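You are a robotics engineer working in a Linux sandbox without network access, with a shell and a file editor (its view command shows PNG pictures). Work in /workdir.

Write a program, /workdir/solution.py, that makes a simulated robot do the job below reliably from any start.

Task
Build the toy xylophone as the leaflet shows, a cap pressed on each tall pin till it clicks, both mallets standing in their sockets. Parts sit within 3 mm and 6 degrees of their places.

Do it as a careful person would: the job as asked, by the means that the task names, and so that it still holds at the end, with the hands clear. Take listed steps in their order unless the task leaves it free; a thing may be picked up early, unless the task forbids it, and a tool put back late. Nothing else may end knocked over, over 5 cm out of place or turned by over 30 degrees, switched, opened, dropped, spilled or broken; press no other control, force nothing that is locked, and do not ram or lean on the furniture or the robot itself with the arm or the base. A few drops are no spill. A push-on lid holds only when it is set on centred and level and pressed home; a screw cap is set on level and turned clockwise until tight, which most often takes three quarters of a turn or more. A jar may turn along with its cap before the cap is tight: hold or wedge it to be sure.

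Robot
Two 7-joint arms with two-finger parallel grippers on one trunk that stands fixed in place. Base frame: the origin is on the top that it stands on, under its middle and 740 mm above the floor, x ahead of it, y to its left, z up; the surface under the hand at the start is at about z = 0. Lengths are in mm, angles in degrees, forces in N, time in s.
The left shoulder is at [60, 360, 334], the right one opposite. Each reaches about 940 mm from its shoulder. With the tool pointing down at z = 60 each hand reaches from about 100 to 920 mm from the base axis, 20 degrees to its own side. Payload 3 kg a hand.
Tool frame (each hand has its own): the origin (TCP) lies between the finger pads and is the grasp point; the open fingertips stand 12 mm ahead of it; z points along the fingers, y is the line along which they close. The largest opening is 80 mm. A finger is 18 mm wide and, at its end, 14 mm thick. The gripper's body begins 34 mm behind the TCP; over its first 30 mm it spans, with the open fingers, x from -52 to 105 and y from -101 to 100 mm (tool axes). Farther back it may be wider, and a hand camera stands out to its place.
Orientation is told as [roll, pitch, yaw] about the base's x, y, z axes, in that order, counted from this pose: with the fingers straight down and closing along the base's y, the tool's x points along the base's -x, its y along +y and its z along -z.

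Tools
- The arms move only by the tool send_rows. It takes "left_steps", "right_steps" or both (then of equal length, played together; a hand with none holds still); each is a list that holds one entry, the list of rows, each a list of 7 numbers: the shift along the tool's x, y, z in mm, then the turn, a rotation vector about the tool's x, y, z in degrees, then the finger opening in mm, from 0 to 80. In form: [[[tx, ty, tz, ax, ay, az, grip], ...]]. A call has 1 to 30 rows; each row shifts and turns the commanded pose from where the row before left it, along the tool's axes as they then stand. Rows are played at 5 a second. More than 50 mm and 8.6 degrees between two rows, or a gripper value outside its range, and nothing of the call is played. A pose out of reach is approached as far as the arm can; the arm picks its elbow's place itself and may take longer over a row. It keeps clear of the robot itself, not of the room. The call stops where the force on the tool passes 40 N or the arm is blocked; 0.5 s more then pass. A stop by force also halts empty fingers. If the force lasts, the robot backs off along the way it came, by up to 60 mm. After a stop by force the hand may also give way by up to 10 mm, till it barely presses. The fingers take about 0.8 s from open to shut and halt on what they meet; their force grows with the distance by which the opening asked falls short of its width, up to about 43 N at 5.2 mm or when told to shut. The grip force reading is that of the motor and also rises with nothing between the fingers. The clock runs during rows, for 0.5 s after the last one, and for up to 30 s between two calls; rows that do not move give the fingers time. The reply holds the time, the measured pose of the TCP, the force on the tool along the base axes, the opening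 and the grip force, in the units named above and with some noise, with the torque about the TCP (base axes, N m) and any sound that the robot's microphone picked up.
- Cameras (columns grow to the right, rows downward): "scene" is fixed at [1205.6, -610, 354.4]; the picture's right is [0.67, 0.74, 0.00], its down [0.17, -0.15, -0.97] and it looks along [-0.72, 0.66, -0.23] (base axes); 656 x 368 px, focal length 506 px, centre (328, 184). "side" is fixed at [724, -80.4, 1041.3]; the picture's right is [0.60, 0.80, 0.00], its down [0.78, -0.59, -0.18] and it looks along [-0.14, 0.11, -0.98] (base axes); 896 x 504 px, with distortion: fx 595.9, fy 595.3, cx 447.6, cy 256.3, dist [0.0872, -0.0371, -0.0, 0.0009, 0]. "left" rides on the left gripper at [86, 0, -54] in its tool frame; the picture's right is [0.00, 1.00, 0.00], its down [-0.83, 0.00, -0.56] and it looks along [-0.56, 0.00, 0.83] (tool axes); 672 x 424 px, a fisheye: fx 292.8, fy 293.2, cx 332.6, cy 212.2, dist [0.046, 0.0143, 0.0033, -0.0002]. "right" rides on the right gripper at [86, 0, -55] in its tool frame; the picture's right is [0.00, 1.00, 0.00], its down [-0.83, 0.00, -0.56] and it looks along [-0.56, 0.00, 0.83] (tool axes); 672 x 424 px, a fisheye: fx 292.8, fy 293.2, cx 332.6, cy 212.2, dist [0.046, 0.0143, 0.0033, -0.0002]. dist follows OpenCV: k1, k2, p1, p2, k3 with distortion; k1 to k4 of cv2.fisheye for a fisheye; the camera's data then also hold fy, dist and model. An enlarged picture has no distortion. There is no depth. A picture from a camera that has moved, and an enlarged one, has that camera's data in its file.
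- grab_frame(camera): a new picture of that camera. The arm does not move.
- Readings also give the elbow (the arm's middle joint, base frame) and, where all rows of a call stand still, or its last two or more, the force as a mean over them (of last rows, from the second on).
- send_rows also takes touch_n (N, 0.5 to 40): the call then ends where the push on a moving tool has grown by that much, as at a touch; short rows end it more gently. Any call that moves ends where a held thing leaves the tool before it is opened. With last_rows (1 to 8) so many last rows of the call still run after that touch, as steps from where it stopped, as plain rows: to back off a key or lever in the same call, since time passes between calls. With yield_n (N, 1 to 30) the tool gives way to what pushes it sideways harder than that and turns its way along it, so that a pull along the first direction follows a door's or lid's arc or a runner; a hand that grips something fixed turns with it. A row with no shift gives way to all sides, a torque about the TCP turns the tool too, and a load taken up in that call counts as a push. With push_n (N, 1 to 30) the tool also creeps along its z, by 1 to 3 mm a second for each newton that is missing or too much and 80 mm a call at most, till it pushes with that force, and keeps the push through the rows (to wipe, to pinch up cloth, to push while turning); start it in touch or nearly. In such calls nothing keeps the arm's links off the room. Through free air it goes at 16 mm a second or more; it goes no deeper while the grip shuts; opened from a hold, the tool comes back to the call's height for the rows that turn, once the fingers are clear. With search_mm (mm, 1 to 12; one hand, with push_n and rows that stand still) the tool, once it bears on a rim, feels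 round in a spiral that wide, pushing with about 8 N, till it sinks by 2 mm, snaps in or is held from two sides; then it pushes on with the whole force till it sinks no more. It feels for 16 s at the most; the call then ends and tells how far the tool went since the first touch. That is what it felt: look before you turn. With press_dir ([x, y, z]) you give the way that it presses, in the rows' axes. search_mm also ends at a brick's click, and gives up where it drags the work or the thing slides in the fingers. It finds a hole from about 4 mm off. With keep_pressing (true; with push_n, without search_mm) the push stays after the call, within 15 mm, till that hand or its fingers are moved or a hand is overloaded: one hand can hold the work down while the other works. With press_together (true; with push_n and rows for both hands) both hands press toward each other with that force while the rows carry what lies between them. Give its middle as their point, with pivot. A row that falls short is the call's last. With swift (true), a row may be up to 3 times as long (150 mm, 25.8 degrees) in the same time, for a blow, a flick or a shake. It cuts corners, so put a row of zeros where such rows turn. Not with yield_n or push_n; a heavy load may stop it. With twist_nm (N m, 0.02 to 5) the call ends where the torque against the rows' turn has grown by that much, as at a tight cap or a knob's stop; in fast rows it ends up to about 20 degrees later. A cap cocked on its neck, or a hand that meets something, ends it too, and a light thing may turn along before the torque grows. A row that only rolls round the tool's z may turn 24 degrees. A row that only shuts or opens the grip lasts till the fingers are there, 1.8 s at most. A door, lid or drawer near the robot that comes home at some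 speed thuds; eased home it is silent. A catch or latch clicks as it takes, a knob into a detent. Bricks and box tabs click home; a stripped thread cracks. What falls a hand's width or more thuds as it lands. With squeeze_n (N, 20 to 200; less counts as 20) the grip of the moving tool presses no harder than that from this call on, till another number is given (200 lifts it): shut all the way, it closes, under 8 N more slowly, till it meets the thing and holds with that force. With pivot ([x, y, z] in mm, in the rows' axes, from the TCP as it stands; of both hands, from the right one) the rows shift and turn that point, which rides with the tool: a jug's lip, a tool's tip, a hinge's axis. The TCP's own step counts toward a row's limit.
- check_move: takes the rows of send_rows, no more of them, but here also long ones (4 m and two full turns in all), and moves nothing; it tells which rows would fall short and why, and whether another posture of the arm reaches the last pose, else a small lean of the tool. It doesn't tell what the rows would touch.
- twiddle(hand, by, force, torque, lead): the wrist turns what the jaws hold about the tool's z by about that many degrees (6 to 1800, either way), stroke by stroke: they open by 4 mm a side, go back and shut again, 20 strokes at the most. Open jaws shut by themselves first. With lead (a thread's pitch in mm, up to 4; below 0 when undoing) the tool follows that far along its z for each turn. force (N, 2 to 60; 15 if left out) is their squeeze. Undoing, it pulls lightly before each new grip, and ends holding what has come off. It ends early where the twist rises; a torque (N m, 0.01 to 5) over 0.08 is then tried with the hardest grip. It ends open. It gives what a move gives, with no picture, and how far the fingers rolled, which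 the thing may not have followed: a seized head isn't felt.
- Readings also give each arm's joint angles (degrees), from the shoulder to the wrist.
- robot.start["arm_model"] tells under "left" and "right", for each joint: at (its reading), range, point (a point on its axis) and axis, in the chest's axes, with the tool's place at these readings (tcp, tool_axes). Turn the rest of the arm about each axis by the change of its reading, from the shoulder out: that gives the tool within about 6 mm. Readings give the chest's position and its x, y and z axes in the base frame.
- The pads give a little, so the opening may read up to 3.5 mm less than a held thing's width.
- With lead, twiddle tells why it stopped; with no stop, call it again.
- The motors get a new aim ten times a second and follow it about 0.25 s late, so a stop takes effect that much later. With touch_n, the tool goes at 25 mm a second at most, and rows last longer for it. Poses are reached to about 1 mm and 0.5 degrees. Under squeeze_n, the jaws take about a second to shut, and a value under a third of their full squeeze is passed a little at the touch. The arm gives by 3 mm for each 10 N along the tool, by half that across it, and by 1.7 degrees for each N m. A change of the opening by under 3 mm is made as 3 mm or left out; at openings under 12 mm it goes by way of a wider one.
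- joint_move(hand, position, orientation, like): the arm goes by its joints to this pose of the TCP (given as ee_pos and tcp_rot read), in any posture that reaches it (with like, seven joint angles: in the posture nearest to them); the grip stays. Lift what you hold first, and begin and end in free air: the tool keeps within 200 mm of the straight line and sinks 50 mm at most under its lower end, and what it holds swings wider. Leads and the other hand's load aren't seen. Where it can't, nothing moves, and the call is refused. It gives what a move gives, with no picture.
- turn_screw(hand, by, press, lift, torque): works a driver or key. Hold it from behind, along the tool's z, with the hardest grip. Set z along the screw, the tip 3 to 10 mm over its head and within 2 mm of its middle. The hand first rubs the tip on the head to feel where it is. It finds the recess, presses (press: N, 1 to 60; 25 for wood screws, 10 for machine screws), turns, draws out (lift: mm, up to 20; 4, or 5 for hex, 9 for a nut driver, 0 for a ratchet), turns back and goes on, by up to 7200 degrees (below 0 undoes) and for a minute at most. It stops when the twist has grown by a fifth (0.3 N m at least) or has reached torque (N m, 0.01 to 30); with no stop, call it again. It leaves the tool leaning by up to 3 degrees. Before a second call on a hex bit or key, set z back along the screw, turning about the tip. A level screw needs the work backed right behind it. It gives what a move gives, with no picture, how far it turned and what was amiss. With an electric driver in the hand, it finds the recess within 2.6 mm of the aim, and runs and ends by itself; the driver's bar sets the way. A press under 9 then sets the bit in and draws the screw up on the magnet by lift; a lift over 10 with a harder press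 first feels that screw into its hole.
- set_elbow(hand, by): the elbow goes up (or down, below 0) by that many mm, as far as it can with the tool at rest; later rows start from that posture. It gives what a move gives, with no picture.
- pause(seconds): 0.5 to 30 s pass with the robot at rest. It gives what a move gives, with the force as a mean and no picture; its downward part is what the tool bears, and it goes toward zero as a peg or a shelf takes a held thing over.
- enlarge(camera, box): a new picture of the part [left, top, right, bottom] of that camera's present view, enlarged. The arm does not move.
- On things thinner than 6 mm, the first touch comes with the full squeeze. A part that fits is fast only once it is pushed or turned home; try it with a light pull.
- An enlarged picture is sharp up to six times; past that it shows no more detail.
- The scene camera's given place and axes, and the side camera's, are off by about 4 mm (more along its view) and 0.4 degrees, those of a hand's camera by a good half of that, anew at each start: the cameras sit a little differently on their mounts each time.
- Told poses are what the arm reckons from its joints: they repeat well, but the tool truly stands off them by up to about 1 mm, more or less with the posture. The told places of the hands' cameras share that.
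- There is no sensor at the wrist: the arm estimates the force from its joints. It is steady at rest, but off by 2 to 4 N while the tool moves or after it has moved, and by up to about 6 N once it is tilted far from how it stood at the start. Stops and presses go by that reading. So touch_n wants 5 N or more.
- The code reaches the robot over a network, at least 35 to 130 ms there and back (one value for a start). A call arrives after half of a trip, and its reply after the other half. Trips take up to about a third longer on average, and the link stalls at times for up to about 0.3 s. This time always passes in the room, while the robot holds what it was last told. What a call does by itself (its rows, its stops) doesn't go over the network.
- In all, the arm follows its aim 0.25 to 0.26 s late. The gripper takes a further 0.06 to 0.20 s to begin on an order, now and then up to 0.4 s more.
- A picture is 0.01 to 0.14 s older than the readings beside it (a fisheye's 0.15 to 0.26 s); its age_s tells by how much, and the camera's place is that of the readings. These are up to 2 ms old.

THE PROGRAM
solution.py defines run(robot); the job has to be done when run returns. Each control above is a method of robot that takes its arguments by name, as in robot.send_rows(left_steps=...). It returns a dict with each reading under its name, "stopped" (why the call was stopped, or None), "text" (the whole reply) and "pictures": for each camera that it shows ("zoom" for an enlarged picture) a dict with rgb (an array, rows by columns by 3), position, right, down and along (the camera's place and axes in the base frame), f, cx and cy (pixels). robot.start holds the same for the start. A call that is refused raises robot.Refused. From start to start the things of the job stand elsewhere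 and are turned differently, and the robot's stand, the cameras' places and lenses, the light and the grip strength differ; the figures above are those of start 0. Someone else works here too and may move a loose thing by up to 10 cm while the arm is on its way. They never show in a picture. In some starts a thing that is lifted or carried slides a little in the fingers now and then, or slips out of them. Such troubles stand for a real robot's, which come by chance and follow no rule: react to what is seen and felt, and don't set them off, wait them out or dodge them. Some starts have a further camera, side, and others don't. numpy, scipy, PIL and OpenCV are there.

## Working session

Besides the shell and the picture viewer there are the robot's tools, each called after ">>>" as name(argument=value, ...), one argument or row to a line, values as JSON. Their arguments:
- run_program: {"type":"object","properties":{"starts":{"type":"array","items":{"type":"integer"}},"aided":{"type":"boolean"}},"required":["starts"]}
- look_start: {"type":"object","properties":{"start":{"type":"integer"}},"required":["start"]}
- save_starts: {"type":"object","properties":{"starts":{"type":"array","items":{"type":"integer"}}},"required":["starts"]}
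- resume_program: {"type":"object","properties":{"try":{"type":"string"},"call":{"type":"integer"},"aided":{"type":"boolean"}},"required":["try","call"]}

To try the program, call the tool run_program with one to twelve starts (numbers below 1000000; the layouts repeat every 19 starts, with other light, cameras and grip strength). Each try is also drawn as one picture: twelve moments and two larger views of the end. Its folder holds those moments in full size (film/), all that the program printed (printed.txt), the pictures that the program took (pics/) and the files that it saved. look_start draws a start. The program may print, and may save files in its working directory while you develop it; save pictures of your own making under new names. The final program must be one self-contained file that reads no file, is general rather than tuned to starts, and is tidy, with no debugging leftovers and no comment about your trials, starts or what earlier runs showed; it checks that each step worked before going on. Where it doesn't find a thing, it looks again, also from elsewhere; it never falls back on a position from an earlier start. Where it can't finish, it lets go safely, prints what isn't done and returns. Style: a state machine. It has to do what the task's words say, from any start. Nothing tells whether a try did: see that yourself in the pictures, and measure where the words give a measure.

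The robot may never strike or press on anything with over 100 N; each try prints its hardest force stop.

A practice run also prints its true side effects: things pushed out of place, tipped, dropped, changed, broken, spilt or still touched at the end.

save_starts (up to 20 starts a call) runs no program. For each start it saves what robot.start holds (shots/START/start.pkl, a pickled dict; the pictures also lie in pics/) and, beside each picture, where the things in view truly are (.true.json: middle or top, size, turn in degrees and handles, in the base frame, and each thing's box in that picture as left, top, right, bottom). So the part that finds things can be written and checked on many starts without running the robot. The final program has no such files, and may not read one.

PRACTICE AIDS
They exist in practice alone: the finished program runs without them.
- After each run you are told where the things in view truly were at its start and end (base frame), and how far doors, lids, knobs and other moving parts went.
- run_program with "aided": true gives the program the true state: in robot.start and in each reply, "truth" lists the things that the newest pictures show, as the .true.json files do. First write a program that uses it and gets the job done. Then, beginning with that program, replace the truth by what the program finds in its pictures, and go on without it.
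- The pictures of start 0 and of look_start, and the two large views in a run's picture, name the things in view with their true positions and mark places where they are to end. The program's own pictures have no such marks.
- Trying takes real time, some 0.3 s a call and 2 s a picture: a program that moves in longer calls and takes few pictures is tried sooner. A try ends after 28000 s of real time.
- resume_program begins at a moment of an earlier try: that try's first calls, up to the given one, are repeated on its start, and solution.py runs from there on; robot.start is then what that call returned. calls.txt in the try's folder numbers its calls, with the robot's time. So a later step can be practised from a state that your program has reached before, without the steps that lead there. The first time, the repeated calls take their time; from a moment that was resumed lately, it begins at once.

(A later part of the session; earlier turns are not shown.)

```bash
cd /workdir && ls && ls runs && wc -l src/*.py && wc runs/014_start0/trace.txt && grep -n "STATE\|TROUBLE\|END" runs/014_start0/trace.txt | head -120
```

```text
dev
pics
runs
shots
solution.py
src
start0
v
002_start0
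003_start0
004_start0
005_start0
006_start0
007_start3
009_start0
009_start1
009_start12
009_start13
009_start14
009_start15
009_start16
009_start3
009_start4
009_start5
009_start7
009_start8
010_start0
011_start0
012_start0
013_start19
013_start20
013_start21
013_start23
013_start24
013_start25
013_start38
013_start39
014_start0
  103 src/a_geometry.py
   99 src/b_kit.py
  257 src/c_vision.py
  140 src/d_parts.py
  108 src/e_scene.py
  134 src/f_arm.py
  223 src/g_plan.py
  479 src/h_builder.py
 1543 total
  535  9305 49675 runs/014_start0/trace.txt
1:STATE survey  left t=0 cpu=0
14:STATE calibrate  right t=25 cpu=10
39:STATE choose  left t=61 cpu=12
46:STATE aim the red bar on its pins right t=78 cpu=13
50:STATE grasp the red bar on its pins right t=80 cpu=15
61:STATE deliver the red bar on its pins right t=90 cpu=15
64:STATE seat_bar the red bar on its pins right t=90 cpu=15
82:TROUBLE the red bar stands on a pin
83:STATE recover the red bar on its pins right t=100 cpu=15
86:STATE deliver the red bar on its pins right t=103 cpu=15
89:STATE seat_bar the red bar on its pins right t=103 cpu=16
103:TROUBLE the red bar stands on a pin
104:STATE recover the red bar on its pins right t=111 cpu=16
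107:STATE deliver the red bar on its pins right t=113 cpu=16
110:STATE seat_bar the red bar on its pins right t=113 cpu=16
124:TROUBLE the red bar stands on a pin
125:STATE recover the red bar on its pins right t=121 cpu=16
128:STATE deliver the red bar on its pins right t=123 cpu=16
131:STATE seat_bar the red bar on its pins right t=123 cpu=16
143:TROUBLE the red bar stands on a pin
144:STATE recover the red bar on its pins right t=130 cpu=16
147:STATE deliver the red bar on its pins right t=132 cpu=16
150:STATE seat_bar the red bar on its pins right t=132 cpu=17
170:TROUBLE the red bar stands on a pin
171:STATE recover the red bar on its pins right t=142 cpu=17
174:STATE deliver the red bar on its pins right t=144 cpu=17
177:STATE seat_bar the red bar on its pins right t=144 cpu=17
192:STATE check_bar the red bar on its pins right t=155 cpu=17
200:STATE choose the red bar on its pins right t=155 cpu=17
204:STATE aim the orange bar on its pins right t=159 cpu=18
209:STATE grasp the orange bar on its pins right t=163 cpu=19
223:STATE deliver the orange bar on its pins right t=175 cpu=19
226:STATE seat_bar the orange bar on its pins right t=175 cpu=20
240:STATE check_bar the orange bar on its pins right t=186 cpu=20
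248:STATE choose the orange bar on its pins right t=186 cpu=20
251:STATE aim the yellow bar on its pins right t=189 cpu=20
255:STATE grasp the yellow bar on its pins right t=192 cpu=22
269:STATE deliver the yellow bar on its pins right t=204 cpu=22
272:STATE seat_bar the yellow bar on its pins right t=204 cpu=22
287:STATE check_bar the yellow bar on its pins right t=216 cpu=22
342:TROUBLE the yellow bar does not lie on its pins
343:STATE recover the yellow bar on its pins right t=257 cpu=23
345:STATE choose the yellow bar on its pins right t=257 cpu=23
347:STATE search the yellow bar on its pins right t=257 cpu=23
361:STATE choose the yellow bar on its pins left t=284 cpu=29
366:STATE aim the yellow bar on its pins right t=296 cpu=30
370:STATE grasp the yellow bar on its pins right t=298 cpu=31
377:TROUBLE the yellow bar is not between the fingers
378:STATE recover the yellow bar on its pins right t=302 cpu=32
380:STATE choose the yellow bar on its pins right t=302 cpu=32
383:STATE aim the yellow bar on its pins right t=305 cpu=33
387:STATE grasp the yellow bar on its pins right t=307 cpu=34
394:TROUBLE the yellow bar is not between the fingers
395:STATE recover the yellow bar on its pins right t=311 cpu=35
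397:STATE choose the yellow bar on its pins right t=311 cpu=36
400:STATE aim the yellow bar on its pins right t=314 cpu=36
404:STATE grasp the yellow bar on its pins right t=316 cpu=37
411:TROUBLE the yellow bar is not between the fingers
412:STATE recover the yellow bar on its pins right t=320 cpu=38
414:STATE choose the yellow bar on its pins right t=320 cpu=39
417:STATE aim the yellow bar on its pins right t=323 cpu=39
421:STATE grasp the yellow bar on its pins right t=325 cpu=40
428:TROUBLE the yellow bar is not between the fingers
429:STATE recover the yellow bar on its pins right t=329 cpu=41
431:STATE choose the yellow bar on its pins right t=329 cpu=42
434:STATE aim the yellow bar on its pins right t=332 cpu=42
438:STATE grasp the yellow bar on its pins right t=334 cpu=43
445:TROUBLE the yellow bar is not between the fingers
446:STATE recover the yellow bar on its pins right t=338 cpu=44
448:STATE choose the yellow bar on its pins right t=338 cpu=45
451:STATE aim the yellow bar on its pins right t=341 cpu=46
455:STATE grasp the yellow bar on its pins right t=343 cpu=47
462:TROUBLE the yellow bar is not between the fingers
463:STATE recover the yellow bar on its pins right t=347 cpu=48
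465:STATE choose the yellow bar on its pins right t=347 cpu=48
468:STATE aim the yellow bar on its pins right t=350 cpu=49
472:STATE grasp the yellow bar on its pins right t=352 cpu=50
479:TROUBLE the yellow bar is not between the fingers
480:STATE recover the yellow bar on its pins right t=356 cpu=51
482:STATE choose the yellow bar on its pins right t=356 cpu=52
485:STATE aim the yellow bar on its pins right t=359 cpu=52
489:STATE grasp the yellow bar on its pins right t=362 cpu=53
496:TROUBLE the yellow bar is not between the fingers
497:STATE recover the yellow bar on its pins right t=365 cpu=54
499:STATE choose the yellow bar on its pins right t=365 cpu=55
502:STATE aim the yellow bar on its pins right t=369 cpu=56
506:STATE grasp the yellow bar on its pins right t=371 cpu=57
513:TROUBLE the yellow bar is not between the fingers
514:STATE recover the yellow bar on its pins right t=375 cpu=58
516:STATE choose the yellow bar on its pins right t=375 cpu=58
519:STATE aim the yellow bar on its pins right t=378 cpu=59
523:STATE grasp the yellow bar on its pins right t=380 cpu=60
530:TROUBLE the yellow bar is not between the fingers
531:STATE finish the yellow bar on its pins right t=384 cpu=61
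535:END real 459 cpu 61 done 2 troubles 16
```

```bash
cd /workdir && cat src/a_geometry.py src/b_kit.py
```

```text
"""Builds the toy xylophone: eight bars on their pins, a cap on each tall pin, two mallets in their sockets.

Lengths are in mm and angles in degrees. The parts are found with the hand cameras alone.
"""
import copy
import heapq
import itertools
from dataclasses import dataclass

import cv2
import numpy as np
from scipy.spatial import cKDTree
from scipy.spatial.transform import Rotation

# ---------------------------------------------------------------- geometry

UP = np.array([0.0, 0.0, 1.0])


def unit(v):
    v = np.asarray(v, float)
    return v / (np.linalg.norm(v, axis=-1, keepdims=True) + 1e-12)


def turn(x=0.0, y=0.0, z=0.0):
    """The rotation matrix of a rotation vector."""
    return cv2.Rodrigues(np.radians([x, y, z], dtype=float))[0]


def turn_of(matrix):
    """The rotation vector of a rotation matrix."""
    return Rotation.from_matrix(matrix).as_rotvec(degrees=True)


def heading(v):
    return float(np.degrees(np.arctan2(v[1], v[0])))


def angle_between(a, b):
    return float(np.degrees(np.arccos(np.clip(unit(a) @ unit(b), -1, 1))))


def wrap(angle):
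    return (angle + 180) % 360 - 180


class Pose:
    """A rigid placement. `a @ b` chains two of them, `a(points)` maps points out of its frame."""

    def __init__(self, p=(0, 0, 0), R=np.eye(3)):
        self.p, self.R = np.array(p, float), np.array(R, float)

    def __matmul__(self, other):
        return Pose(self(other.p), self.R @ other.R)

    def __call__(self, points):
        return np.asarray(points, float) @ self.R.T + self.p

    @property
    def inverse(self):
        return Pose(-self.p @ self.R, self.R.T)

    @property
    def yaw(self):
        return heading(self.R[:, 0])

    def nudged(self, x=0.0, y=0.0, z=0.0, rx=0.0, ry=0.0, rz=0.0):
        """Shifted along and turned about its own axes."""
        return self @ Pose((x, y, z), turn(rx, ry, rz))

    def raised(self, by):
        return Pose(self.p + by * UP, self.R)

    def distance(self, other):
        return float(np.linalg.norm(self.p - other.p))


def upright(x, y, z, yaw):
    return Pose((x, y, z), turn(z=yaw))


def axes(x, z):
    """The rotation with this z axis and with its x axis as near to `x` as can be."""
    z = unit(z)
    y = unit(np.cross(z, x))
    return np.column_stack([np.cross(y, z), y, z])


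def box(xs, ys, zs):
    return np.array(list(itertools.product(xs, ys, zs)), float)


def lathe(*rings, centre=(0, 0), sides=32):
    """Points on circles about the z axis, each given as (radius, height)."""
    t = np.linspace(0, 2 * np.pi, sides, endpoint=False)
    return np.vstack([np.column_stack([centre[0] + r * np.cos(t), centre[1] + r * np.sin(t), np.full(sides, z)])
                      for r, z in rings])


def steps(low, high, spacing):
    return np.linspace(low, high, int(np.ceil((high - low) / spacing)) + 1)


# ---------------------------------------------------------------- the shapes of the kit

BARS = dict(red=150.0, orange=141.6, yellow=133.6, green=129.8, teal=122.6, blue=115.7, purple=109.2, pink=106.1)
BAR_WIDTH, BAR_HEIGHT, HOLE_RADIUS, HOLE_AT = 23.0, 10.0, 3.35, 0.276
CAP_RADIUS, CAP_HEIGHT, CAP_SEAT = 8.0, 15.0, 49.0
BALL_RADIUS, STICK_RADIUS, STICK_END, MALLET_SLOPE = 14.0, 6.0, 134.0, 3.4
PLATE_TOP, RAIL_TOP, TALL_PIN_TOP, SHORT_PIN_TOP, SLOT_PITCH = 12.0, 30.0, 51.0, 45.0, 37.0
SOCKETS, SOCKET_TOP = ((85.0, 72.2), (130.0, 72.2)), 37.0
LEAFLET_WIDTH, LEAFLET_HEIGHT, LEAFLET_SET_BACK = 426.0, 268.0, 143.0


@dataclass
class Solid:
    """A convex piece of a thing and how it stands out in a picture; `beneath` if seated bars hide it."""
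    points: np.ndarray
    look: str
    beneath: bool = False

    def at(self, pose):
        return Solid(pose(self.points), self.look, self.beneath)


def pin_place(colour):
    """Where a bar's tall pin stands in the frame's axes; its short pin stands at minus that y."""
    return (list(BARS).index(colour) - 3.5) * SLOT_PITCH, HOLE_AT * BARS[colour]


def rail_solids():
    """The felt strips. The frame's origin is on the table; its x points to the short bars, its y to the sockets."""
    return [Solid(np.array([(x, side * (35.25 - 0.048 * x) + y, z)
                            for x, y, z in box((-146, 146), (-8, 8), (RAIL_TOP - 1.8, RAIL_TOP))]), "felt", True)
            for side in (-1, 1)]


def bore_solid(number):
    return Solid(lathe((6.3, SOCKET_TOP - 1), centre=SOCKETS[number]), "hole", True)


def pin_solids(colour, through_bar):
    """The tall and the short pin of a bar."""
    (x, y), foot = pin_place(colour), RAIL_TOP + BAR_HEIGHT * through_bar
    return [Solid(lathe((2.75, foot), (2.75, top - 3), (1.4, top), centre=(x, side * y), sides=16), "plain", not through_bar)
            for side, top in ((1, TALL_PIN_TOP), (-1, SHORT_PIN_TOP))]


def frame_cloud():
    """Points on the upper side of the bare frame."""
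    plate = [(x, y, PLATE_TOP) for x in steps(-155, 155, 8) for y in steps(-85, 85, 12)]
    rails = [(x, side * (35.25 - 0.048 * x) + y, RAIL_TOP) for x in steps(-148, 148, 6) for y in (-8, 8) for side in (-1, 1)]
    pins = [pin.points[::4] for colour in BARS for pin in pin_solids(colour, False)]
    return np.vstack([plate, rails, *pins, *(lathe((10.5, SOCKET_TOP), centre=c, sides=12) for c in SOCKETS)])


def leaflet_cloud(spacing):
    """Origin in the middle of the lower edge, x towards the reader."""
    return np.array([(-LEAFLET_SET_BACK * z / LEAFLET_HEIGHT, y, z) for z in steps(0, LEAFLET_HEIGHT, spacing)
                     for y in steps(-LEAFLET_WIDTH / 2, LEAFLET_WIDTH / 2, spacing)])


def leaflet_solid():
    return Solid(leaflet_cloud(1000), "grey")


# ---------------------------------------------------------------- the shape of the hand

DOWN = turn(y=180)
FINGER_TIP, FINGER_HALF_WIDTH, FINGER_THICKNESS = 12.0, 9.0, 14.2
HAND_BOXES = [((-21, 21), (-100, 100), (-48, -35)), ((-32, 32), (-103, 103), (-110, -46)),
              ((-52, -30), (-19, 19), (-72, -34)), ((30, 110), (-22, 22), (-90, -47))]


def pointing_down(x, y, z, yaw):
    return Pose((x, y, z), turn(z=yaw) @ DOWN)


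def finger_boxes(opening):
    """The fingers as (x, y, z) ranges in the tool's axes, the two tips first."""
    return [((-half, half), sorted((side * opening / 2, side * (opening / 2 + thickness))), zs)
            for half, thickness, zs in ((FINGER_HALF_WIDTH, FINGER_THICKNESS, (0, FINGER_TIP)), (10, 17, (-8, 0)), (11, 27, (-36, -8)))
            for side in (-1, 1)]


def hand_solids(opening):
    """What the hand hides in a picture, in the tool's axes."""
    finger = np.vstack([box((-10, 10), (0, 15), (12.5, -6)), box((-12, 12), (2, 29), (-22, -40))]) + (0, opening / 2, 0)
    body = np.vstack([box(*ranges) for ranges in HAND_BOXES[:2]])
    return [Solid(points, "plain") for points in (finger, finger * (1, -1, 1), body)]


def fingertip_height(tool):
    return float(tool(box((-FINGER_HALF_WIDTH, FINGER_HALF_WIDTH), (0,), (FINGER_TIP,)))[:, 2].min())


def tool_over(x, tips, yaw, pitch):
    """A tool pose in a part's axes that has its lowest fingertip corner at the height `tips`."""
    tool = pointing_down(x, 0, 0, yaw).nudged(ry=pitch)
    return tool.raised(tips - fingertip_height(tool))
```

```bash
cd /workdir && cat src/c_vision.py src/d_parts.py
```

```text
# ---------------------------------------------------------------- vision

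PALETTE = dict(wood=(145, 113, 77), grey=(200, 189, 168), red=(160, 50, 44), orange=(187, 108, 46),
               yellow=(195, 161, 55), green=(84, 133, 70), teal=(46, 121, 106), blue=(55, 88, 133),
               purple=(117, 76, 132), pink=(193, 109, 127))
SHEEN = dict(wood=0.0, grey=0.0, red=0.25, orange=0.2, yellow=0.4, green=0.5, teal=0.4, blue=0.4, purple=0.4, pink=0.35)


def chroma(rgb):
    rgb = np.asarray(rgb, np.float32) + 2
    return rgb / rgb.sum(-1, keepdims=True)


def palette_shares(rgb):
    """How likely each colour of the palette is for each pixel. Sheen may have shifted a colour towards grey."""
    hues = chroma(list(PALETTE.values()))
    paling = (hues[1] - hues) * np.array(list(SHEEN.values()), np.float32)[:, None]
    tint, extent = chroma(rgb), (paling ** 2).sum(1)
    along = tint @ paling.T - (hues * paling).sum(1)
    paled = np.clip(along / (extent + 1e-9), 0, 1)
    near = (2 * tint @ hues.T - (hues ** 2).sum(1) + paled * (2 * along - paled * extent)) / (2 * 0.025 ** 2)
    near = np.exp(near - near.max(-1, keepdims=True))
    return near / near.sum(-1, keepdims=True)


def likeness(rgb, look, shares=None):
    """How well pixels, balanced on the table's wood, match a look: 0 to 1."""
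    shade = rgb.sum(-1) / sum(PALETTE["wood"])
    if look == "hole":
        return np.clip(-0.7 * np.log(shade + 0.02) + 0.4, 0, 3)
    shares = palette_shares(rgb) if shares is None else shares
    share = shares[..., list(PALETTE).index(look if look in PALETTE else "grey")]
    if look == "felt":
        return share * np.clip((1.0 - shade) / 0.25, 0, 1)
    if look == "white":
        return share * np.clip((shade - 0.4) / 0.3, 0, 1)
    return share


def balanced(rgb):
    """The picture scaled so that the table's wood takes its reference colour."""
    sample = rgb[::4, ::4].reshape(-1, 3).astype(np.float32)
    sample = sample[(sample.sum(1) > 100) & (sample.max(1) < 250)]
    tints, wood = chroma(sample), np.array(PALETTE["wood"], np.float32)
    for radius in (0.06, 0.04, 0.03, 0.02, 0.02):
        near = np.linalg.norm(tints - chroma(wood), axis=1) < radius
        if near.sum() > 200:
            wood = np.median(sample[near], axis=0)
    return rgb * (np.array(PALETTE["wood"], np.float32) / wood)


class View:
    """One picture of a hand's camera. `mount` corrects the camera's told place, in the camera's axes."""

    def __init__(self, picture, tool, opening, mount):
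        self.rgb, self.tool = balanced(picture["rgb"]), tool
        self.camera = Pose(picture["position"], np.column_stack([picture[k] for k in ("right", "down", "along")])) @ mount
        self.focal = np.array([picture["f"], picture.get("fy", picture["f"])])
        self.centre = np.array([picture["cx"], picture["cy"]]) - 0.5
        self.fisheye = picture["dist"] if picture.get("model") == "fisheye" else None
        self.clear = cv2.erode((picture["rgb"].max(-1) > 8).astype(np.uint8), np.ones((7, 7), np.uint8), borderValue=0)
        self.clear = self.without([solid.at(tool) for solid in hand_solids(opening)])

    def project(self, q):
        """Pixels of points given in the camera's axes."""
        if self.fisheye is None:
            flat = q[..., :2] / np.maximum(q[..., 2:], 1)
        else:
            radius = np.linalg.norm(q[..., :2], axis=-1, keepdims=True) + 1e-9
            t = np.minimum(np.arctan2(radius, q[..., 2:]), 1.6)
            flat = q[..., :2] / radius * t * (1 + sum(k * t ** (2 * i + 2) for i, k in enumerate(self.fisheye)))
        return np.clip(flat * self.focal + self.centre, -8000, 8000)

    def pixels(self, points):
        return self.project(self.camera.inverse(points))

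    def without(self, solids):
        """The mask of usable pixels, less those that these solids cover."""
        mask = self.clear.copy()
        for solid in solids:
            polygon = np.round(self.pixels(outline(solid.points, self.camera.p, 4.0)[0])).astype(np.int32)
            cv2.fillPoly(mask, [polygon], 0)
            cv2.polylines(mask, [polygon], True, 0, 3)
        return mask

    def sees(self, points, mask=None):
        return sample(self.clear if mask is None else mask, self.pixels(points)[None], cv2.INTER_NEAREST)[0] > 0


def sample(image, pixels, how=cv2.INTER_LINEAR):
    return cv2.remap(image, pixels.astype(np.float32), None, how)


def outline(points, eye, spacing):
    """Points along the silhouette of a convex solid seen from `eye`, and the direction in which it runs there."""
    sight = unit(unit(points - eye).mean(0))
    local = (points - eye) @ axes((0.3, 0.5, 0.1), sight)
    flat = local[:, :2] / np.maximum(local[:, 2:], 1e-3)
    corners = points[cv2.convexHull((1000 * flat).astype(np.float32), returnPoints=False)[:, 0]]
    sides = np.roll(corners, -1, 0) - corners
    lengths = np.linalg.norm(sides, axis=1)
    ends = np.cumsum(lengths)
    along = steps(0, ends[-1], min(spacing, ends[-1] / 16))[:-1] + 0.01
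    side = np.searchsorted(ends, along)
    direction = unit(sides[side])
    return corners[side] + direction * (along - ends[side] + lengths[side])[:, None], direction


@dataclass
class Edges:
    """Outline points of a thing in its own axes, with the edges that one picture shows near them."""
    view: View
    points: np.ndarray
    normals: np.ndarray
    targets: np.ndarray
    scale: np.ndarray
    found: np.ndarray
    filled: np.ndarray

    def misfit(self, pose, mount):
        """How far, in mm, each point lies from its edge."""
        pixels = self.view.project(((self.view.camera @ mount).inverse @ pose)(self.points))
        return ((pixels - self.targets) * self.normals).sum(1) * self.scale


def find_edges(view, mask, solid, pose, span):
    """Looks up to `span` mm to either side of the solid's outline for a step from its look to another."""
    points, direction = outline(solid.points, pose.inverse(view.camera.p), 2.0)
    pixels = view.pixels(pose(points))
    normals = unit(view.pixels(pose(points + 0.2 * direction)) - pixels) @ np.array([[0, -1], [1, 0]])
    scale = np.linalg.norm(pose(points) - view.camera.p, axis=1) / view.focal[0]
    reach = int(np.ceil(2 * max(span / np.median(scale), 1.5)))
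    offsets = np.arange(-reach - 5, reach + 6) / 2
    comb = pixels[:, None] + normals[:, None] * offsets[:, None]
    usable = sample(mask, comb, cv2.INTER_NEAREST) > 0
    profile = cv2.GaussianBlur(sample(view.rgb, comb), (5, 3), 1.0, sigmaY=0.6)
    step = np.linalg.norm(profile[:, 6:-4] - profile[:, 4:-6], axis=-1) / (profile[:, 5:-5].sum(-1) + 100)
    score = step * (usable[:, :-10] & usable[:, 10:] & usable[:, 5:-5])
    alike = np.ones(usable.shape) if solid.look == "plain" else likeness(profile, solid.look)
    score = score * np.clip(0.15 + alike[:, :-10] - alike[:, 10:], 0, 0.75)
    best = (score * (1 - 0.4 * (offsets[5:-5] / offsets[-6]) ** 2)).argmax(1)
    rows, inner = np.arange(len(best)), np.clip(best, 1, 2 * reach - 1)
    before, peak, after = (step[rows, inner + i] for i in (-1, 0, 1))
    fine = np.clip(0.5 * (before - after) / np.minimum(before - 2 * peak + after, -1e-6), -1, 1)
    targets = pixels + normals * ((inner + fine - reach) / 2)[:, None]
    found = (best == inner) & (score[rows, best] > 0) & (peak > 0.01)
    seen = usable[:, reach:reach + 11].all(1)
    return Edges(view, points[seen], normals[seen], targets[seen], scale[seen], found[seen], alike[seen, reach])


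@dataclass
class Fit:
    """A fitted pose. Of the `length` outline points in sight, a share `support` lies on edges and a share `fill`
    has the right look on its inner side."""
    pose: Pose
    mount: Pose
    length: int
    support: float = 0.0
    fill: float = 0.0

    @property
    def quality(self):
        return self.support * min(1.0, self.fill + 0.3)


def fit(views, solids, pose, freedom, spans, covers=(), mount_freedom=(0,) * 6):
    """Moves a thing until its outline lies on the edges in the pictures, looking less far in each of `spans`.

    `freedom` tells how far it may be expected to shift along and turn about each of its axes. `covers` are other
    solids, in the base frame, that hide parts of it. With `mount_freedom` the camera's place is fitted too.
    """
    freedom = np.array([*freedom, *mount_freedom], float)
    basis = np.eye(12)[freedom > 0]
    stiffness = np.diag(freedom[freedom > 0] ** -2.0)
    upper = [solid.at(pose) for solid in solids if solid.look in BARS] if any(s.beneath for s in solids) else []
    masks = [{False: view.without(covers), True: view.without([*covers, *upper]) if upper else None} for view in views]
    x, edges = np.zeros(12), []

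    def placed(x):
        return pose.nudged(*x[:6]), Pose().nudged(*x[6:])

    def misfits(x):
        return np.concatenate([e.misfit(*placed(x)) for e in edges])

    for span in spans:
        now, mount = placed(x)
        edges = [find_edges(view, mask[solid.beneath and bool(upper)], solid,
                            view.camera @ (view.camera @ mount).inverse @ now, span)
                 for view, mask in zip(views, masks) for solid in solids]
        found, scale = (np.concatenate([getattr(e, name) for e in edges]) for name in ("found", "scale"))
        if found.sum() < 6:
            return Fit(pose, Pose(), len(found))
        misfit = misfits(x)
        slopes = np.column_stack([(misfits(x + 0.01 * b) - misfit) / 0.01 for b in basis])
        change = np.zeros(len(basis))
        for softness in (1.0, 0.5, 0.3, 0.2, 0.2):
            left = misfit + slopes @ change
            weight = found / (1 + (left / np.maximum(softness * span, 0.5 * scale)) ** 2) / (0.5 + scale) ** 2
            change -= np.linalg.solve(slopes.T @ (slopes * weight[:, None]) + stiffness,
                                      slopes.T @ (left * weight) + stiffness @ (basis @ x + change))
        x = x + change @ basis
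    on_edge = found & (np.abs(misfits(x)) < 0.3 + 0.7 * scale)
    filled = np.concatenate([e.filled for e in edges]) > 0.3
    return Fit(*placed(x), len(found), float(on_edge.mean()), float(filled.mean()))


class Plan:
    """A view redrawn as seen from above, for a square of a level plane and a rim around it."""

    def __init__(self, view, centre, half, rim, height, cell, covers=()):
        self.cell, self.height, self.corner = cell, height, np.asarray(centre[:2], float) - half - rim
        xs, ys = np.meshgrid(*(c + np.arange(0, 2 * (half + rim), cell) for c in self.corner))
        self.inside = np.maximum(abs(xs - centre[0]), abs(ys - centre[1])) <= half
        pixels = view.pixels(np.dstack([xs, ys, np.full(xs.shape, height)]))
        self.rgb, self.seen = sample(view.rgb, pixels), sample(view.without(covers), pixels, cv2.INTER_NEAREST)
        self.shares = palette_shares(self.rgb)

    def matches(self, patches, yaws, least, apart):
        """Poses in the square at which a pattern fits, best first.

        A patch is (look, polygons, weight) and adds its weight times the mean likeness inside its polygons.
        """
        maps = {look: likeness(self.rgb, look, self.shares).astype(np.float32) * self.seen for look in {p[0] for p in patches}}
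        size = int(max(np.linalg.norm(polygon, axis=1).max() for p in patches for polygon in p[1]) / self.cell) + 2
        best, best_yaw = np.full(self.seen.shape, -np.inf, np.float32), np.zeros(self.seen.shape)
        for yaw in yaws:
            kernels = {look: 0 for look in maps}
            for look, polygons, weight in patches:
                stamp = np.zeros((2 * size + 1,) * 2, np.uint8)
                cv2.fillPoly(stamp, [np.round(8 * (polygon @ turn(z=yaw)[:2, :2].T / self.cell + size)).astype(np.int32)
                                     for polygon in polygons], 1, shift=3)
                kernels[look] = kernels[look] + stamp.astype(np.float32) * (weight / int(stamp.sum()))
            score = sum(cv2.filter2D(maps[look], -1, kernels[look], borderType=cv2.BORDER_CONSTANT) for look in maps)
            best_yaw[score > best] = yaw
            best = np.maximum(best, score)
        found = []
        while best.max() > least and len(found) < 16:
            row, column = np.unravel_index(best.argmax(), best.shape)
            if self.inside[row, column]:
                place = self.corner + self.cell * np.array([column, row])
                found.append(upright(*place, self.height, best_yaw[row, column]))
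            cv2.circle(best, (int(column), int(row)), int(apart / self.cell), -np.inf, -1)
        return found


def best_fit(fits):
    return max(fits, key=lambda f: f.quality * np.sqrt(f.length), default=None)


def rectangle(x0, x1, y0, y1):
    return np.array([(x0, y0), (x1, y0), (x1, y1), (x0, y1)], float)


def disc(radius):
    return lathe((radius, 0))[:, :2]


# ---------------------------------------------------------------- the parts

ON_TABLE = (20, 20, 0, 0, 0, 20)
ON_RAILS = RAIL_TOP + BAR_HEIGHT / 2


class Part:
    """A loose or seated part. A grip is the pose of the tool in the part's axes.

    Each kind tells its `solids` as pictures show them, a `cloud` of points to keep clear of, its `grips` with what
    speaks against each, the poses in which it can be set down on the table, and how to find it in a picture.
    """

    def __init__(self, pose=None):
        self.pose = pose

    def covers(self):
        return [solid.at(self.pose) for solid in self.solids if solid.look != "hole"]

    def like(self, other):
        return self.name == other.name


class Bar(Part):
    """Origin in the middle, x along the bar."""
    width, in_hand = BAR_WIDTH, (8, 0.5, 2, 0.5, 8, 0.5)

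    def __init__(self, colour, pose=None):
        super().__init__(pose)
        self.colour, self.name, self.half = colour, f"{colour} bar", BARS[colour] / 2
        self.holes = np.array([(side * HOLE_AT * BARS[colour], 0, BAR_HEIGHT / 2) for side in (-1, 1)])
        ys, zs = (-BAR_WIDTH / 2, BAR_WIDTH / 2), (-BAR_HEIGHT / 2, BAR_HEIGHT / 2)
        self.solids = [Solid(box((-self.half, self.half), ys, zs), colour),
                       *(Solid(lathe((HOLE_RADIUS, 0)) + hole, "hole") for hole in self.holes)]
        self.cloud = np.vstack([box(steps(-self.half, self.half, 5), (*ys, 0), zs[1:]),
                                box(steps(-self.half, self.half, 10), ys, zs[:1])])
        self.marks = box(np.linspace(-0.9, 0.9, 6) * self.half, (0,), zs[1:])

    def grips(self):
        alongs = (0, -12, 12, -25, 25, 12 - self.half, self.half - 12)
        return [(tool_over(along, BAR_HEIGHT / 2 - depth - abs(pitch) / 15, yaw, pitch),
                 (along / 18) ** 2 + (pitch / 7) ** 2 + 1.5 * (7 - depth))
                for along in alongs for pitch in (0, -10, 10, -20, 20) for depth in (7, 4.5) for yaw in (0, 180)]

    def lying(self, x, y, yaw):
        return upright(x, y, BAR_HEIGHT / 2, yaw)

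    def find(self, view, plan, covers):
        beside = [rectangle(-self.half, self.half, y - 3, y + 3) for y in (-24, 24)]
        ends = [rectangle(x - 4, x + 4, -10, 10) for x in (-self.half - 10, self.half + 10)]
        patches = [(self.colour, [rectangle(-self.half, self.half, -10, 10)], 1.0),
                   (self.colour, beside, -0.6), (self.colour, ends, -0.3)]
        best = best_fit(fit([view], self.solids, self.lying(*pose.p[:2], pose.yaw), ON_TABLE, (8, 5, 3, 2, 1), covers)
                        for pose in plan.matches(patches, range(0, 180, 5), 0.3, 40)[:2])
        return [Bar(self.colour, best.pose)] if best and best.quality > 0.55 and best.length > 120 else []


class Cap(Part):
    """Origin in the middle, z out of the closed top."""
    name, width, in_hand = "cap", 2 * CAP_RADIUS, (3, 0.3, 0.3, 0, 0.7, 0)
    solids = [Solid(lathe((7.0, -7.5), (CAP_RADIUS, -6.5), (CAP_RADIUS, 5.0), (5.5, 7.5)), "white")]
    cloud = lathe((CAP_RADIUS, -6.5), (CAP_RADIUS, 6.0), (3.0, 7.5), sides=12)
    marks = lathe((3.0, 5.0), sides=4)

    def grips(self):
        return [(tool_over(0, tips - CAP_HEIGHT / 2, yaw, pitch), (pitch / 5) ** 2 + (tips - 3.5))
                for pitch in (0, -15, 15) for tips in (3.5, 7) for yaw in range(0, 360, 15)]

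    def lying(self, x, y, yaw):
        return upright(x, y, CAP_HEIGHT / 2, yaw)

    def find(self, view, plan, covers):
        ring = [disc(22), disc(15)]
        patches = [("white", [disc(7)], 1.0), ("grey", ring, -1.5), ("wood", ring, 0.3)]
        fits = [fit([view], self.solids, self.lying(*pose.p[:2], 0), (9, 9, 0, 0, 0, 0), (4, 2, 1), covers)
                for pose in plan.matches(patches, [0], 0.55, 15)]
        return [Cap(f.pose) for f in fits if f.quality > 0.55 and f.length > 25]


class Mallet(Part):
    """Origin in the middle of the ball, x along the stick."""
    name, width = "mallet", 2 * STICK_RADIUS
    ball = Solid(lathe(*[(BALL_RADIUS * np.sin(t), BALL_RADIUS * np.cos(t)) for t in steps(0, np.pi, 0.13)], sides=48), "red")
    stick = Solid(lathe((STICK_RADIUS, BALL_RADIUS), (STICK_RADIUS, STICK_END - 1.5), (STICK_RADIUS - 1.5, STICK_END))
                  @ turn(y=90).T, "plain")
    solids = [ball, stick]
    cloud = np.vstack([ball.points[::11], lathe(*[(STICK_RADIUS, x) for x in steps(16, STICK_END, 8)], sides=8) @ turn(y=90).T])
    marks = lathe((5.0, 5.0), sides=4)
    by_ball = Pose((-2, 0, 0), turn(y=90))

    def grips(self):
        return [(tool_over(along, -7.5, yaw, pitch), ((along - 65) / 12) ** 2 + (pitch / 7) ** 2)
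                for along in (65, 55, 78, 40, 100, 120) for pitch in (0, -10, 10, -20, 20) for yaw in (180, 0)]

    def lying(self, x, y, yaw):
        return upright(x, y, BALL_RADIUS, yaw).nudged(ry=MALLET_SLOPE)

    def find(self, view, plan, covers):
        found = []
        for pose in plan.matches([("red", [disc(12)], 1.0), ("red", [disc(27), disc(21)], -2.0)], [0], 0.5, 30)[:4]:
            ball = fit([view], [self.ball], upright(*pose.p[:2], BALL_RADIUS, 0), (9, 9, 0, 0, 0, 0), (6, 3, 1.5), covers)
            if ball.quality > 0.65 and ball.length > 30:
                start = self.lying(*ball.pose.p[:2], self.stick_heading(view, ball.pose.p, covers))
                found.append(Mallet(fit([view], self.solids, start, (2, 2, 0, 0, 0, 3), (2.5, 1.5, 1), covers).pose))
        return found

    def stick_heading(self, view, ball, covers):
        """The direction from a ball in which two long edges run, a stick's width apart, with lit wood between them."""
        yaws, grid = np.arange(0, 360, 1.5), box(steps(25, STICK_END - 5, 3), np.arange(-10, 11), (0,))
        pixels = view.pixels(np.array([self.lying(*ball[:2], yaw)(grid) for yaw in yaws]))
        rgb = sample(view.rgb, pixels).reshape(len(yaws), -1, 21, 3)
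        seen = sample(view.without(covers), pixels, cv2.INTER_NEAREST).reshape(rgb.shape[:3]).min(2)
        core = rgb[:, :, 7:14].mean(2)
        shade = np.log(rgb.sum(-1) + 20) * (seen * (likeness(core, "wood") + likeness(core, "yellow")))[..., None]
        score = 0
        for stretch in np.array_split(shade, 3, axis=1):
            slope = np.abs(np.median(stretch[..., 2:] - stretch[..., :-2], axis=1))
            lit = np.median(stretch[..., 8:13].mean(-1) - stretch[..., [1, 2, 18, 19]].mean(-1), axis=1)
            score = score + (slope[:, :7].max(1) * slope[:, -7:].max(1)) ** 0.25 * np.clip(1 + 3 * lit, 0.3, 1.3)
        return yaws[score.argmax()]


@dataclass(eq=False)
class Step:
    """One part of the leaflet and its seat in the frame's axes."""
    part: Part
    seat: Pose
    words: str
    done: bool = False
    troubles: int = 0


def leaflet_steps():
    bars = [Step(Bar(c), upright(pin_place(c)[0], 0, ON_RAILS, 90), f"the {c} bar on its pins") for c in BARS]
    caps = [Step(Cap(), Pose((*pin_place(c), CAP_SEAT)), f"a cap on the {c} bar's tall pin") for c in BARS]
    mallets = [Step(Mallet(), Pose((*socket, PLATE_TOP + STICK_END), turn(y=90)), f"a mallet in socket {number}")
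               for number, socket in enumerate(SOCKETS, 1)]
    return bars + caps + mallets
```

```bash
cd /workdir && cat src/e_scene.py src/f_arm.py
```

```text
# ---------------------------------------------------------------- what is known of the table


class Scene:
    """The frame, the leaflet's stand and the parts, as last seen."""

    def __init__(self):
        self.steps, self.loose = leaflet_steps(), []
        self.frame = self.leaflet = None
        self.frame_cloud, self.leaflet_cloud = frame_cloud(), leaflet_cloud(12)
        self.trodden = np.zeros((0, 2))

    def seated(self, kind=Part):
        return [step for step in self.steps if step.done and isinstance(step.part, kind)]

    def seated_solids(self, kind):
        """In the frame's axes."""
        return [solid.at(step.seat) for step in self.seated(kind) for solid in step.part.solids if solid.look != "hole"]

    def covers(self, kind=Part):
        """What may hide other things: the leaflet and the seated parts of a kind."""
        leaflet = [leaflet_solid().at(self.leaflet)] if self.leaflet else []
        return leaflet + [solid.at(self.frame) for solid in self.seated_solids(kind)]

    def obstacles(self, without=None):
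        clouds = [part.pose(part.cloud) for part in self.loose if part is not without]
        if self.leaflet:
            clouds.append(self.leaflet(self.leaflet_cloud))
        if self.frame:
            clouds += [self.frame(self.frame_cloud), *((self.frame @ s.seat)(s.part.cloud) for s in self.seated())]
        return np.vstack([np.zeros((0, 3)), *clouds])

    def on_table(self, points):
        """Whether points lie within the part of the table on which things have been seen."""
        hull = cv2.convexHull(self.trodden.astype(np.float32))
        return all(cv2.pointPolygonTest(hull, (float(x), float(y)), False) >= 0 for x, y in points[:, :2])

    def note_table(self):
        clouds = [part.pose(part.cloud) for part in self.loose if not isinstance(part, Cap)] + [self.frame(self.frame_cloud)]
        self.trodden = np.vstack([self.trodden, *(cloud[:, :2] for cloud in clouds)])

    def frame_solids(self, fine):
        bars = {step.part.colour for step in self.seated(Bar)}
        capped = len(self.seated(Cap))
        solids = rail_solids() + [bore_solid(n) for n in range(len(self.seated(Mallet)), len(SOCKETS))]
        if fine:
            solids += [pin for n, c in enumerate(BARS) for pin in pin_solids(c, c in bars)[n < capped:]]
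        return solids + self.seated_solids(Bar)

    def find_frame(self, view, centre, half):
        """The best fit of the frame, with what it carries by now, anywhere in a square."""
        bars = [(s.look, [s.points[[1, 3, 7, 5], :2]], 1 / len(BARS)) for s in self.seated_solids(Bar)]
        rails = [solid.points[[1, 3, 7, 5], :2] for solid in rail_solids()]
        beside = [rail + (0, side * 17) for rail in rails for side in (-1, 1)]
        ends = [rectangle(x - 8, x + 8, -50, 50) for x in (-158, 158)]
        patches = [("felt", rails, 1.0), ("felt", beside, -0.8), ("felt", ends, -0.3), *bars]
        covers = self.covers(())
        matches = Plan(view, centre, half, 170, RAIL_TOP + 4 * bool(bars), 3.0, covers).matches(patches, range(0, 360, 3), 0.25, 100)
        best = best_fit(fit([view], self.frame_solids(False), upright(*pose.p[:2], 0, pose.yaw + flip), ON_TABLE,
                            (8, 5, 3, 2), covers) for pose in matches[:2] for flip in (0, 180))
        return best if best and best.quality > 0.55 and best.length > 400 else None

    def track_frame(self, views, covers=()):
        """Measures the frame near where it was. Returns whether it is still there."""
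        covers = [*covers, *self.covers((Cap, Mallet))]
        rough = fit(views, self.frame_solids(False), self.frame, ON_TABLE, (5, 3, 1.5), covers)
        fine = fit(views, self.frame_solids(True), rough.pose, (3, 3, 0, 0, 0, 2), (1.2, 0.8), covers)
        if fine.support < 0.5 or fine.length < 150:
            return False
        self.frame = fine.pose
        return True

    @staticmethod
    def find_leaflet(view, centre, half):
        side = LEAFLET_WIDTH / 2
        front, ends = rectangle(3, 20, -side, side), [rectangle(-12, 0, y - 15, y + 15) for y in (-side - 20, side + 20)]
        patches = [("grey", [rectangle(-25, -2, -side, side)], 1.0), ("wood", [front], 0.5), ("grey", [front], -0.5),
                   ("grey", ends, -0.4)]
        matches = Plan(view, centre, half, 100, 0.0, 5.0).matches(patches, range(0, 360, 3), 0.7, 60)
        best = best_fit(fit([view], [leaflet_solid()], pose, (40, 40, 0, 0, 0, 10), (30, 20, 10, 5, 3))
                        for pose in matches[:3] if pose.inverse(view.camera.p)[0] > 0)
        return best if best and best.quality > 0.45 and best.fill > 0.8 else None

    def scan(self, view, centre, half, covers=()):
        """Brings the list of loose parts up to date for a square of the table."""
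        covers = [*covers, *self.covers()]
        mask, cell = view.without(covers), 2.0 if half < 200 else 2.5
        self.loose = [part for part in self.loose if not self.is_gone(part, view, mask)]
        plan = Plan(view, centre, half, 85, BAR_HEIGHT, cell, covers)
        wanted = {step.part.name: step.part for step in self.steps if not step.done}
        for kind in wanted.values():
            if isinstance(kind, Mallet):
                covers += [s for part in self.loose if part.name == "red bar" for s in part.covers()]
                plan = Plan(view, centre, half, 30, BALL_RADIUS, cell, covers)
            for new in kind.find(view, plan, covers):
                apart = np.inf if isinstance(new, Bar) else 15
                self.loose = [old for old in self.loose if not (old.like(new) and old.pose.distance(new.pose) < apart)] + [new]

    @staticmethod
    def is_gone(part, view, mask):
        """Whether the picture shows the part's place and nothing of the part there."""
        marks = part.pose(part.marks)
        if not view.sees(marks, mask).all() or part.pose.distance(view.camera) > 450:
            return False
        look = part.solids[0].look
        return likeness(sample(view.rgb, view.pixels(marks)[None]), "grey" if look == "white" else look).mean() < 0.1


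# ---------------------------------------------------------------- the arms

UPPER_ARM, FOREARM, WRIST_OFFSET, WRIST_BACK = 326.6, 392.8, 88.0, 207.0
ROW_SHIFT, ROW_TURN, MOST_ROWS = 40.0, 8.0, 30
CLOSE_UP = [186, 80, 486, 380]


class Trouble(Exception):
    """Something did not go as meant; the state machine recovers and tries again."""


class Arm:
    """One arm with its hand and camera. Every move starts from the pose that was last measured."""

    def __init__(self, robot, name, report):
        self.robot, self.name, self.report = robot, name, report
        self.side = 1 if name == "left" else -1
        self.shoulder = np.add(robot.start["chest position"], robot.start["arm_model"][name]["point"][0])
        self.park = pointing_down(380, 620 * self.side, 450, 30 * self.side)
        self.mount, self.heard = Pose(), []
        self.part = self.grip = None
        self.read(robot.start)
        self.asked = float(np.clip(self.opening, 0, 80))

    def read(self, reply):
        spin = Rotation.from_euler("xyz", reply[f"{self.name}_tcp_rot"], degrees=True).as_matrix()
        self.pose = Pose(reply[f"{self.name}_ee_pos"], spin @ DOWN)
        self.opening, self.elbow = reply[f"{self.name}_grip_width"], np.array(reply[f"{self.name}_elbow"])

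    def held_pose(self):
        return self.pose @ self.grip.inverse

    def posture(self, tool):
        """Elbow, wrist and the last joint's angle for a tool pose, with the elbow up."""
        z, outward = tool.R[:, 2], unit((tool.p - self.shoulder) * (1, 1, 0))
        forearm = outward
        for _ in range(3):
            offset = unit(forearm - z * (forearm @ z))
            wrist = tool.p - WRIST_BACK * z - WRIST_OFFSET * offset
            reach, line = np.linalg.norm(wrist - self.shoulder), unit(wrist - self.shoulder)
            along = (UPPER_ARM ** 2 - FOREARM ** 2 + reach ** 2) / (2 * reach)
            elbow = self.shoulder + along * line + np.sqrt(max(UPPER_ARM ** 2 - along ** 2, 0)) * unit(UP - line * line[2])
            forearm = unit(wrist - elbow) + 0.4 * outward
        return elbow, wrist, wrap(self.side * heading(-offset @ tool.R) + 45) - 45

    def path(self, start, goal, via=(), spacing=ROW_SHIFT):
        """Poses a row apart, through the points `via`, turning the way round that the last joint allows."""
        axis = np.cross(start.R[:, 2], goal.R[:, 2])
        swing = unit(axis) * angle_between(start.R[:, 2], goal.R[:, 2])
        twist = heading(((turn(*swing) @ start.R).T @ goal.R)[:, 0])
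        sweep = wrap(heading(goal.p - self.shoulder) - heading(start.p - self.shoulder))
        meant = -sweep - self.side * (self.posture(goal)[2] - self.posture(start)[2])
        twist += 360 * round((meant - twist) / 360)
        corners = np.array([start.p, *via, goal.p])
        ends = np.cumsum([0, *np.linalg.norm(np.diff(corners, axis=0), axis=1) + 1e-6])
        count = int(np.ceil(max(ends[-1] / spacing, (abs(twist) + np.linalg.norm(swing)) / ROW_TURN)))
        return [Pose([np.interp(t * ends[-1], ends, c) for c in corners.T], turn(*swing * t) @ start.R @ turn(z=twist * t))
                for t in np.linspace(0, 1, count + 1)]

    @staticmethod
    def rows(path, opening):
        moves = [a.inverse @ b for a, b in zip(path, path[1:])]
        return [[*map(float, move.p), *map(float, turn_of(move.R)), float(opening)] for move in moves]

    def can_follow(self, path, opening):
        """Asks the robot whether it reaches every pose of a path without meeting itself."""
        path = [path[i] for i in np.unique(np.linspace(0, len(path) - 1, MOST_ROWS).round().astype(int))]
        reply = self.robot.check_move(**{f"{self.name}_steps": [self.rows(path, opening)]})
        return "fall short" not in reply["text"]

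    def send(self, rows, **options):
        """Plays rows and returns why they were stopped, if they were."""
        for first in range(0, len(rows), MOST_ROWS):
            reply = self.robot.send_rows(**{f"{self.name}_steps": [rows[first:first + MOST_ROWS]]}, **options)
            self.report(reply)
            self.heard += [line for line in reply["text"].splitlines() if line.startswith("heard")]
            if self.part and self.opening < 0.6 * self.part.width:
                raise Trouble(f"the {self.part.name} is no longer in the {self.name} hand")
            if reply["stopped"]:
                return reply["stopped"]
        return None

    def rest(self, count):
        return [[0.0] * 6 + [self.asked]] * count

    def follow(self, path, rest=1):
        stopped = self.send(self.rows(path, self.asked) + self.rest(rest))
        if stopped:
            raise Trouble(stopped)

    def move(self, goal, spacing=ROW_SHIFT):
        self.follow(self.path(self.pose, goal, spacing=spacing))

    def settle(self, goal):
        """Comes down on a pose in shrinking steps, each of which corrects the one before."""
        for above in (4.0, 1.5):
            if self.pose.p[2] > goal.p[2] + above:
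                self.move(goal.raised(above), 12)
        for _ in range(4):
            self.move(goal, 12)
            error = goal.inverse @ self.pose
            if np.abs(error.p[:2]).max() < 0.35 and np.abs(turn_of(error.R)).max() < 0.3:
                return
        if self.pose.distance(goal) > 2.5:
            raise Trouble("the hand does not get to its place")

    def feel(self, goal, force):
        """Goes slowly to a pose unless it touches something. Returns the distance that is left."""
        self.send(self.rows(self.path(self.pose, goal, spacing=3), self.asked), touch_n=force)
        return float((goal.p - self.pose.p) @ self.pose.R[:, 2])

    def press(self, force, **options):
        self.send(self.rest(5), push_n=force, press_dir=[float(v) for v in -UP @ self.pose.R], **options)

    def set_fingers(self, opening):
        self.asked = float(opening)
        self.send(self.rest(2))

    def let_go(self, opening):
        self.part = self.grip = None
        self.set_fingers(opening)

    def raise_elbow(self):
        if np.linalg.norm(self.elbow - self.posture(self.pose)[0]) > 50:
            self.report(self.robot.set_elbow(hand=self.name, by=150))

    def look(self):
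        return View(self.robot.grab_frame(camera=self.name)["pictures"][self.name], self.pose, self.opening, self.mount)

    def look_closely(self):
        reply = self.robot.enlarge(camera=self.name, box=CLOSE_UP)
        return View(reply["pictures"]["zoom"], self.pose, self.opening, self.mount)
```

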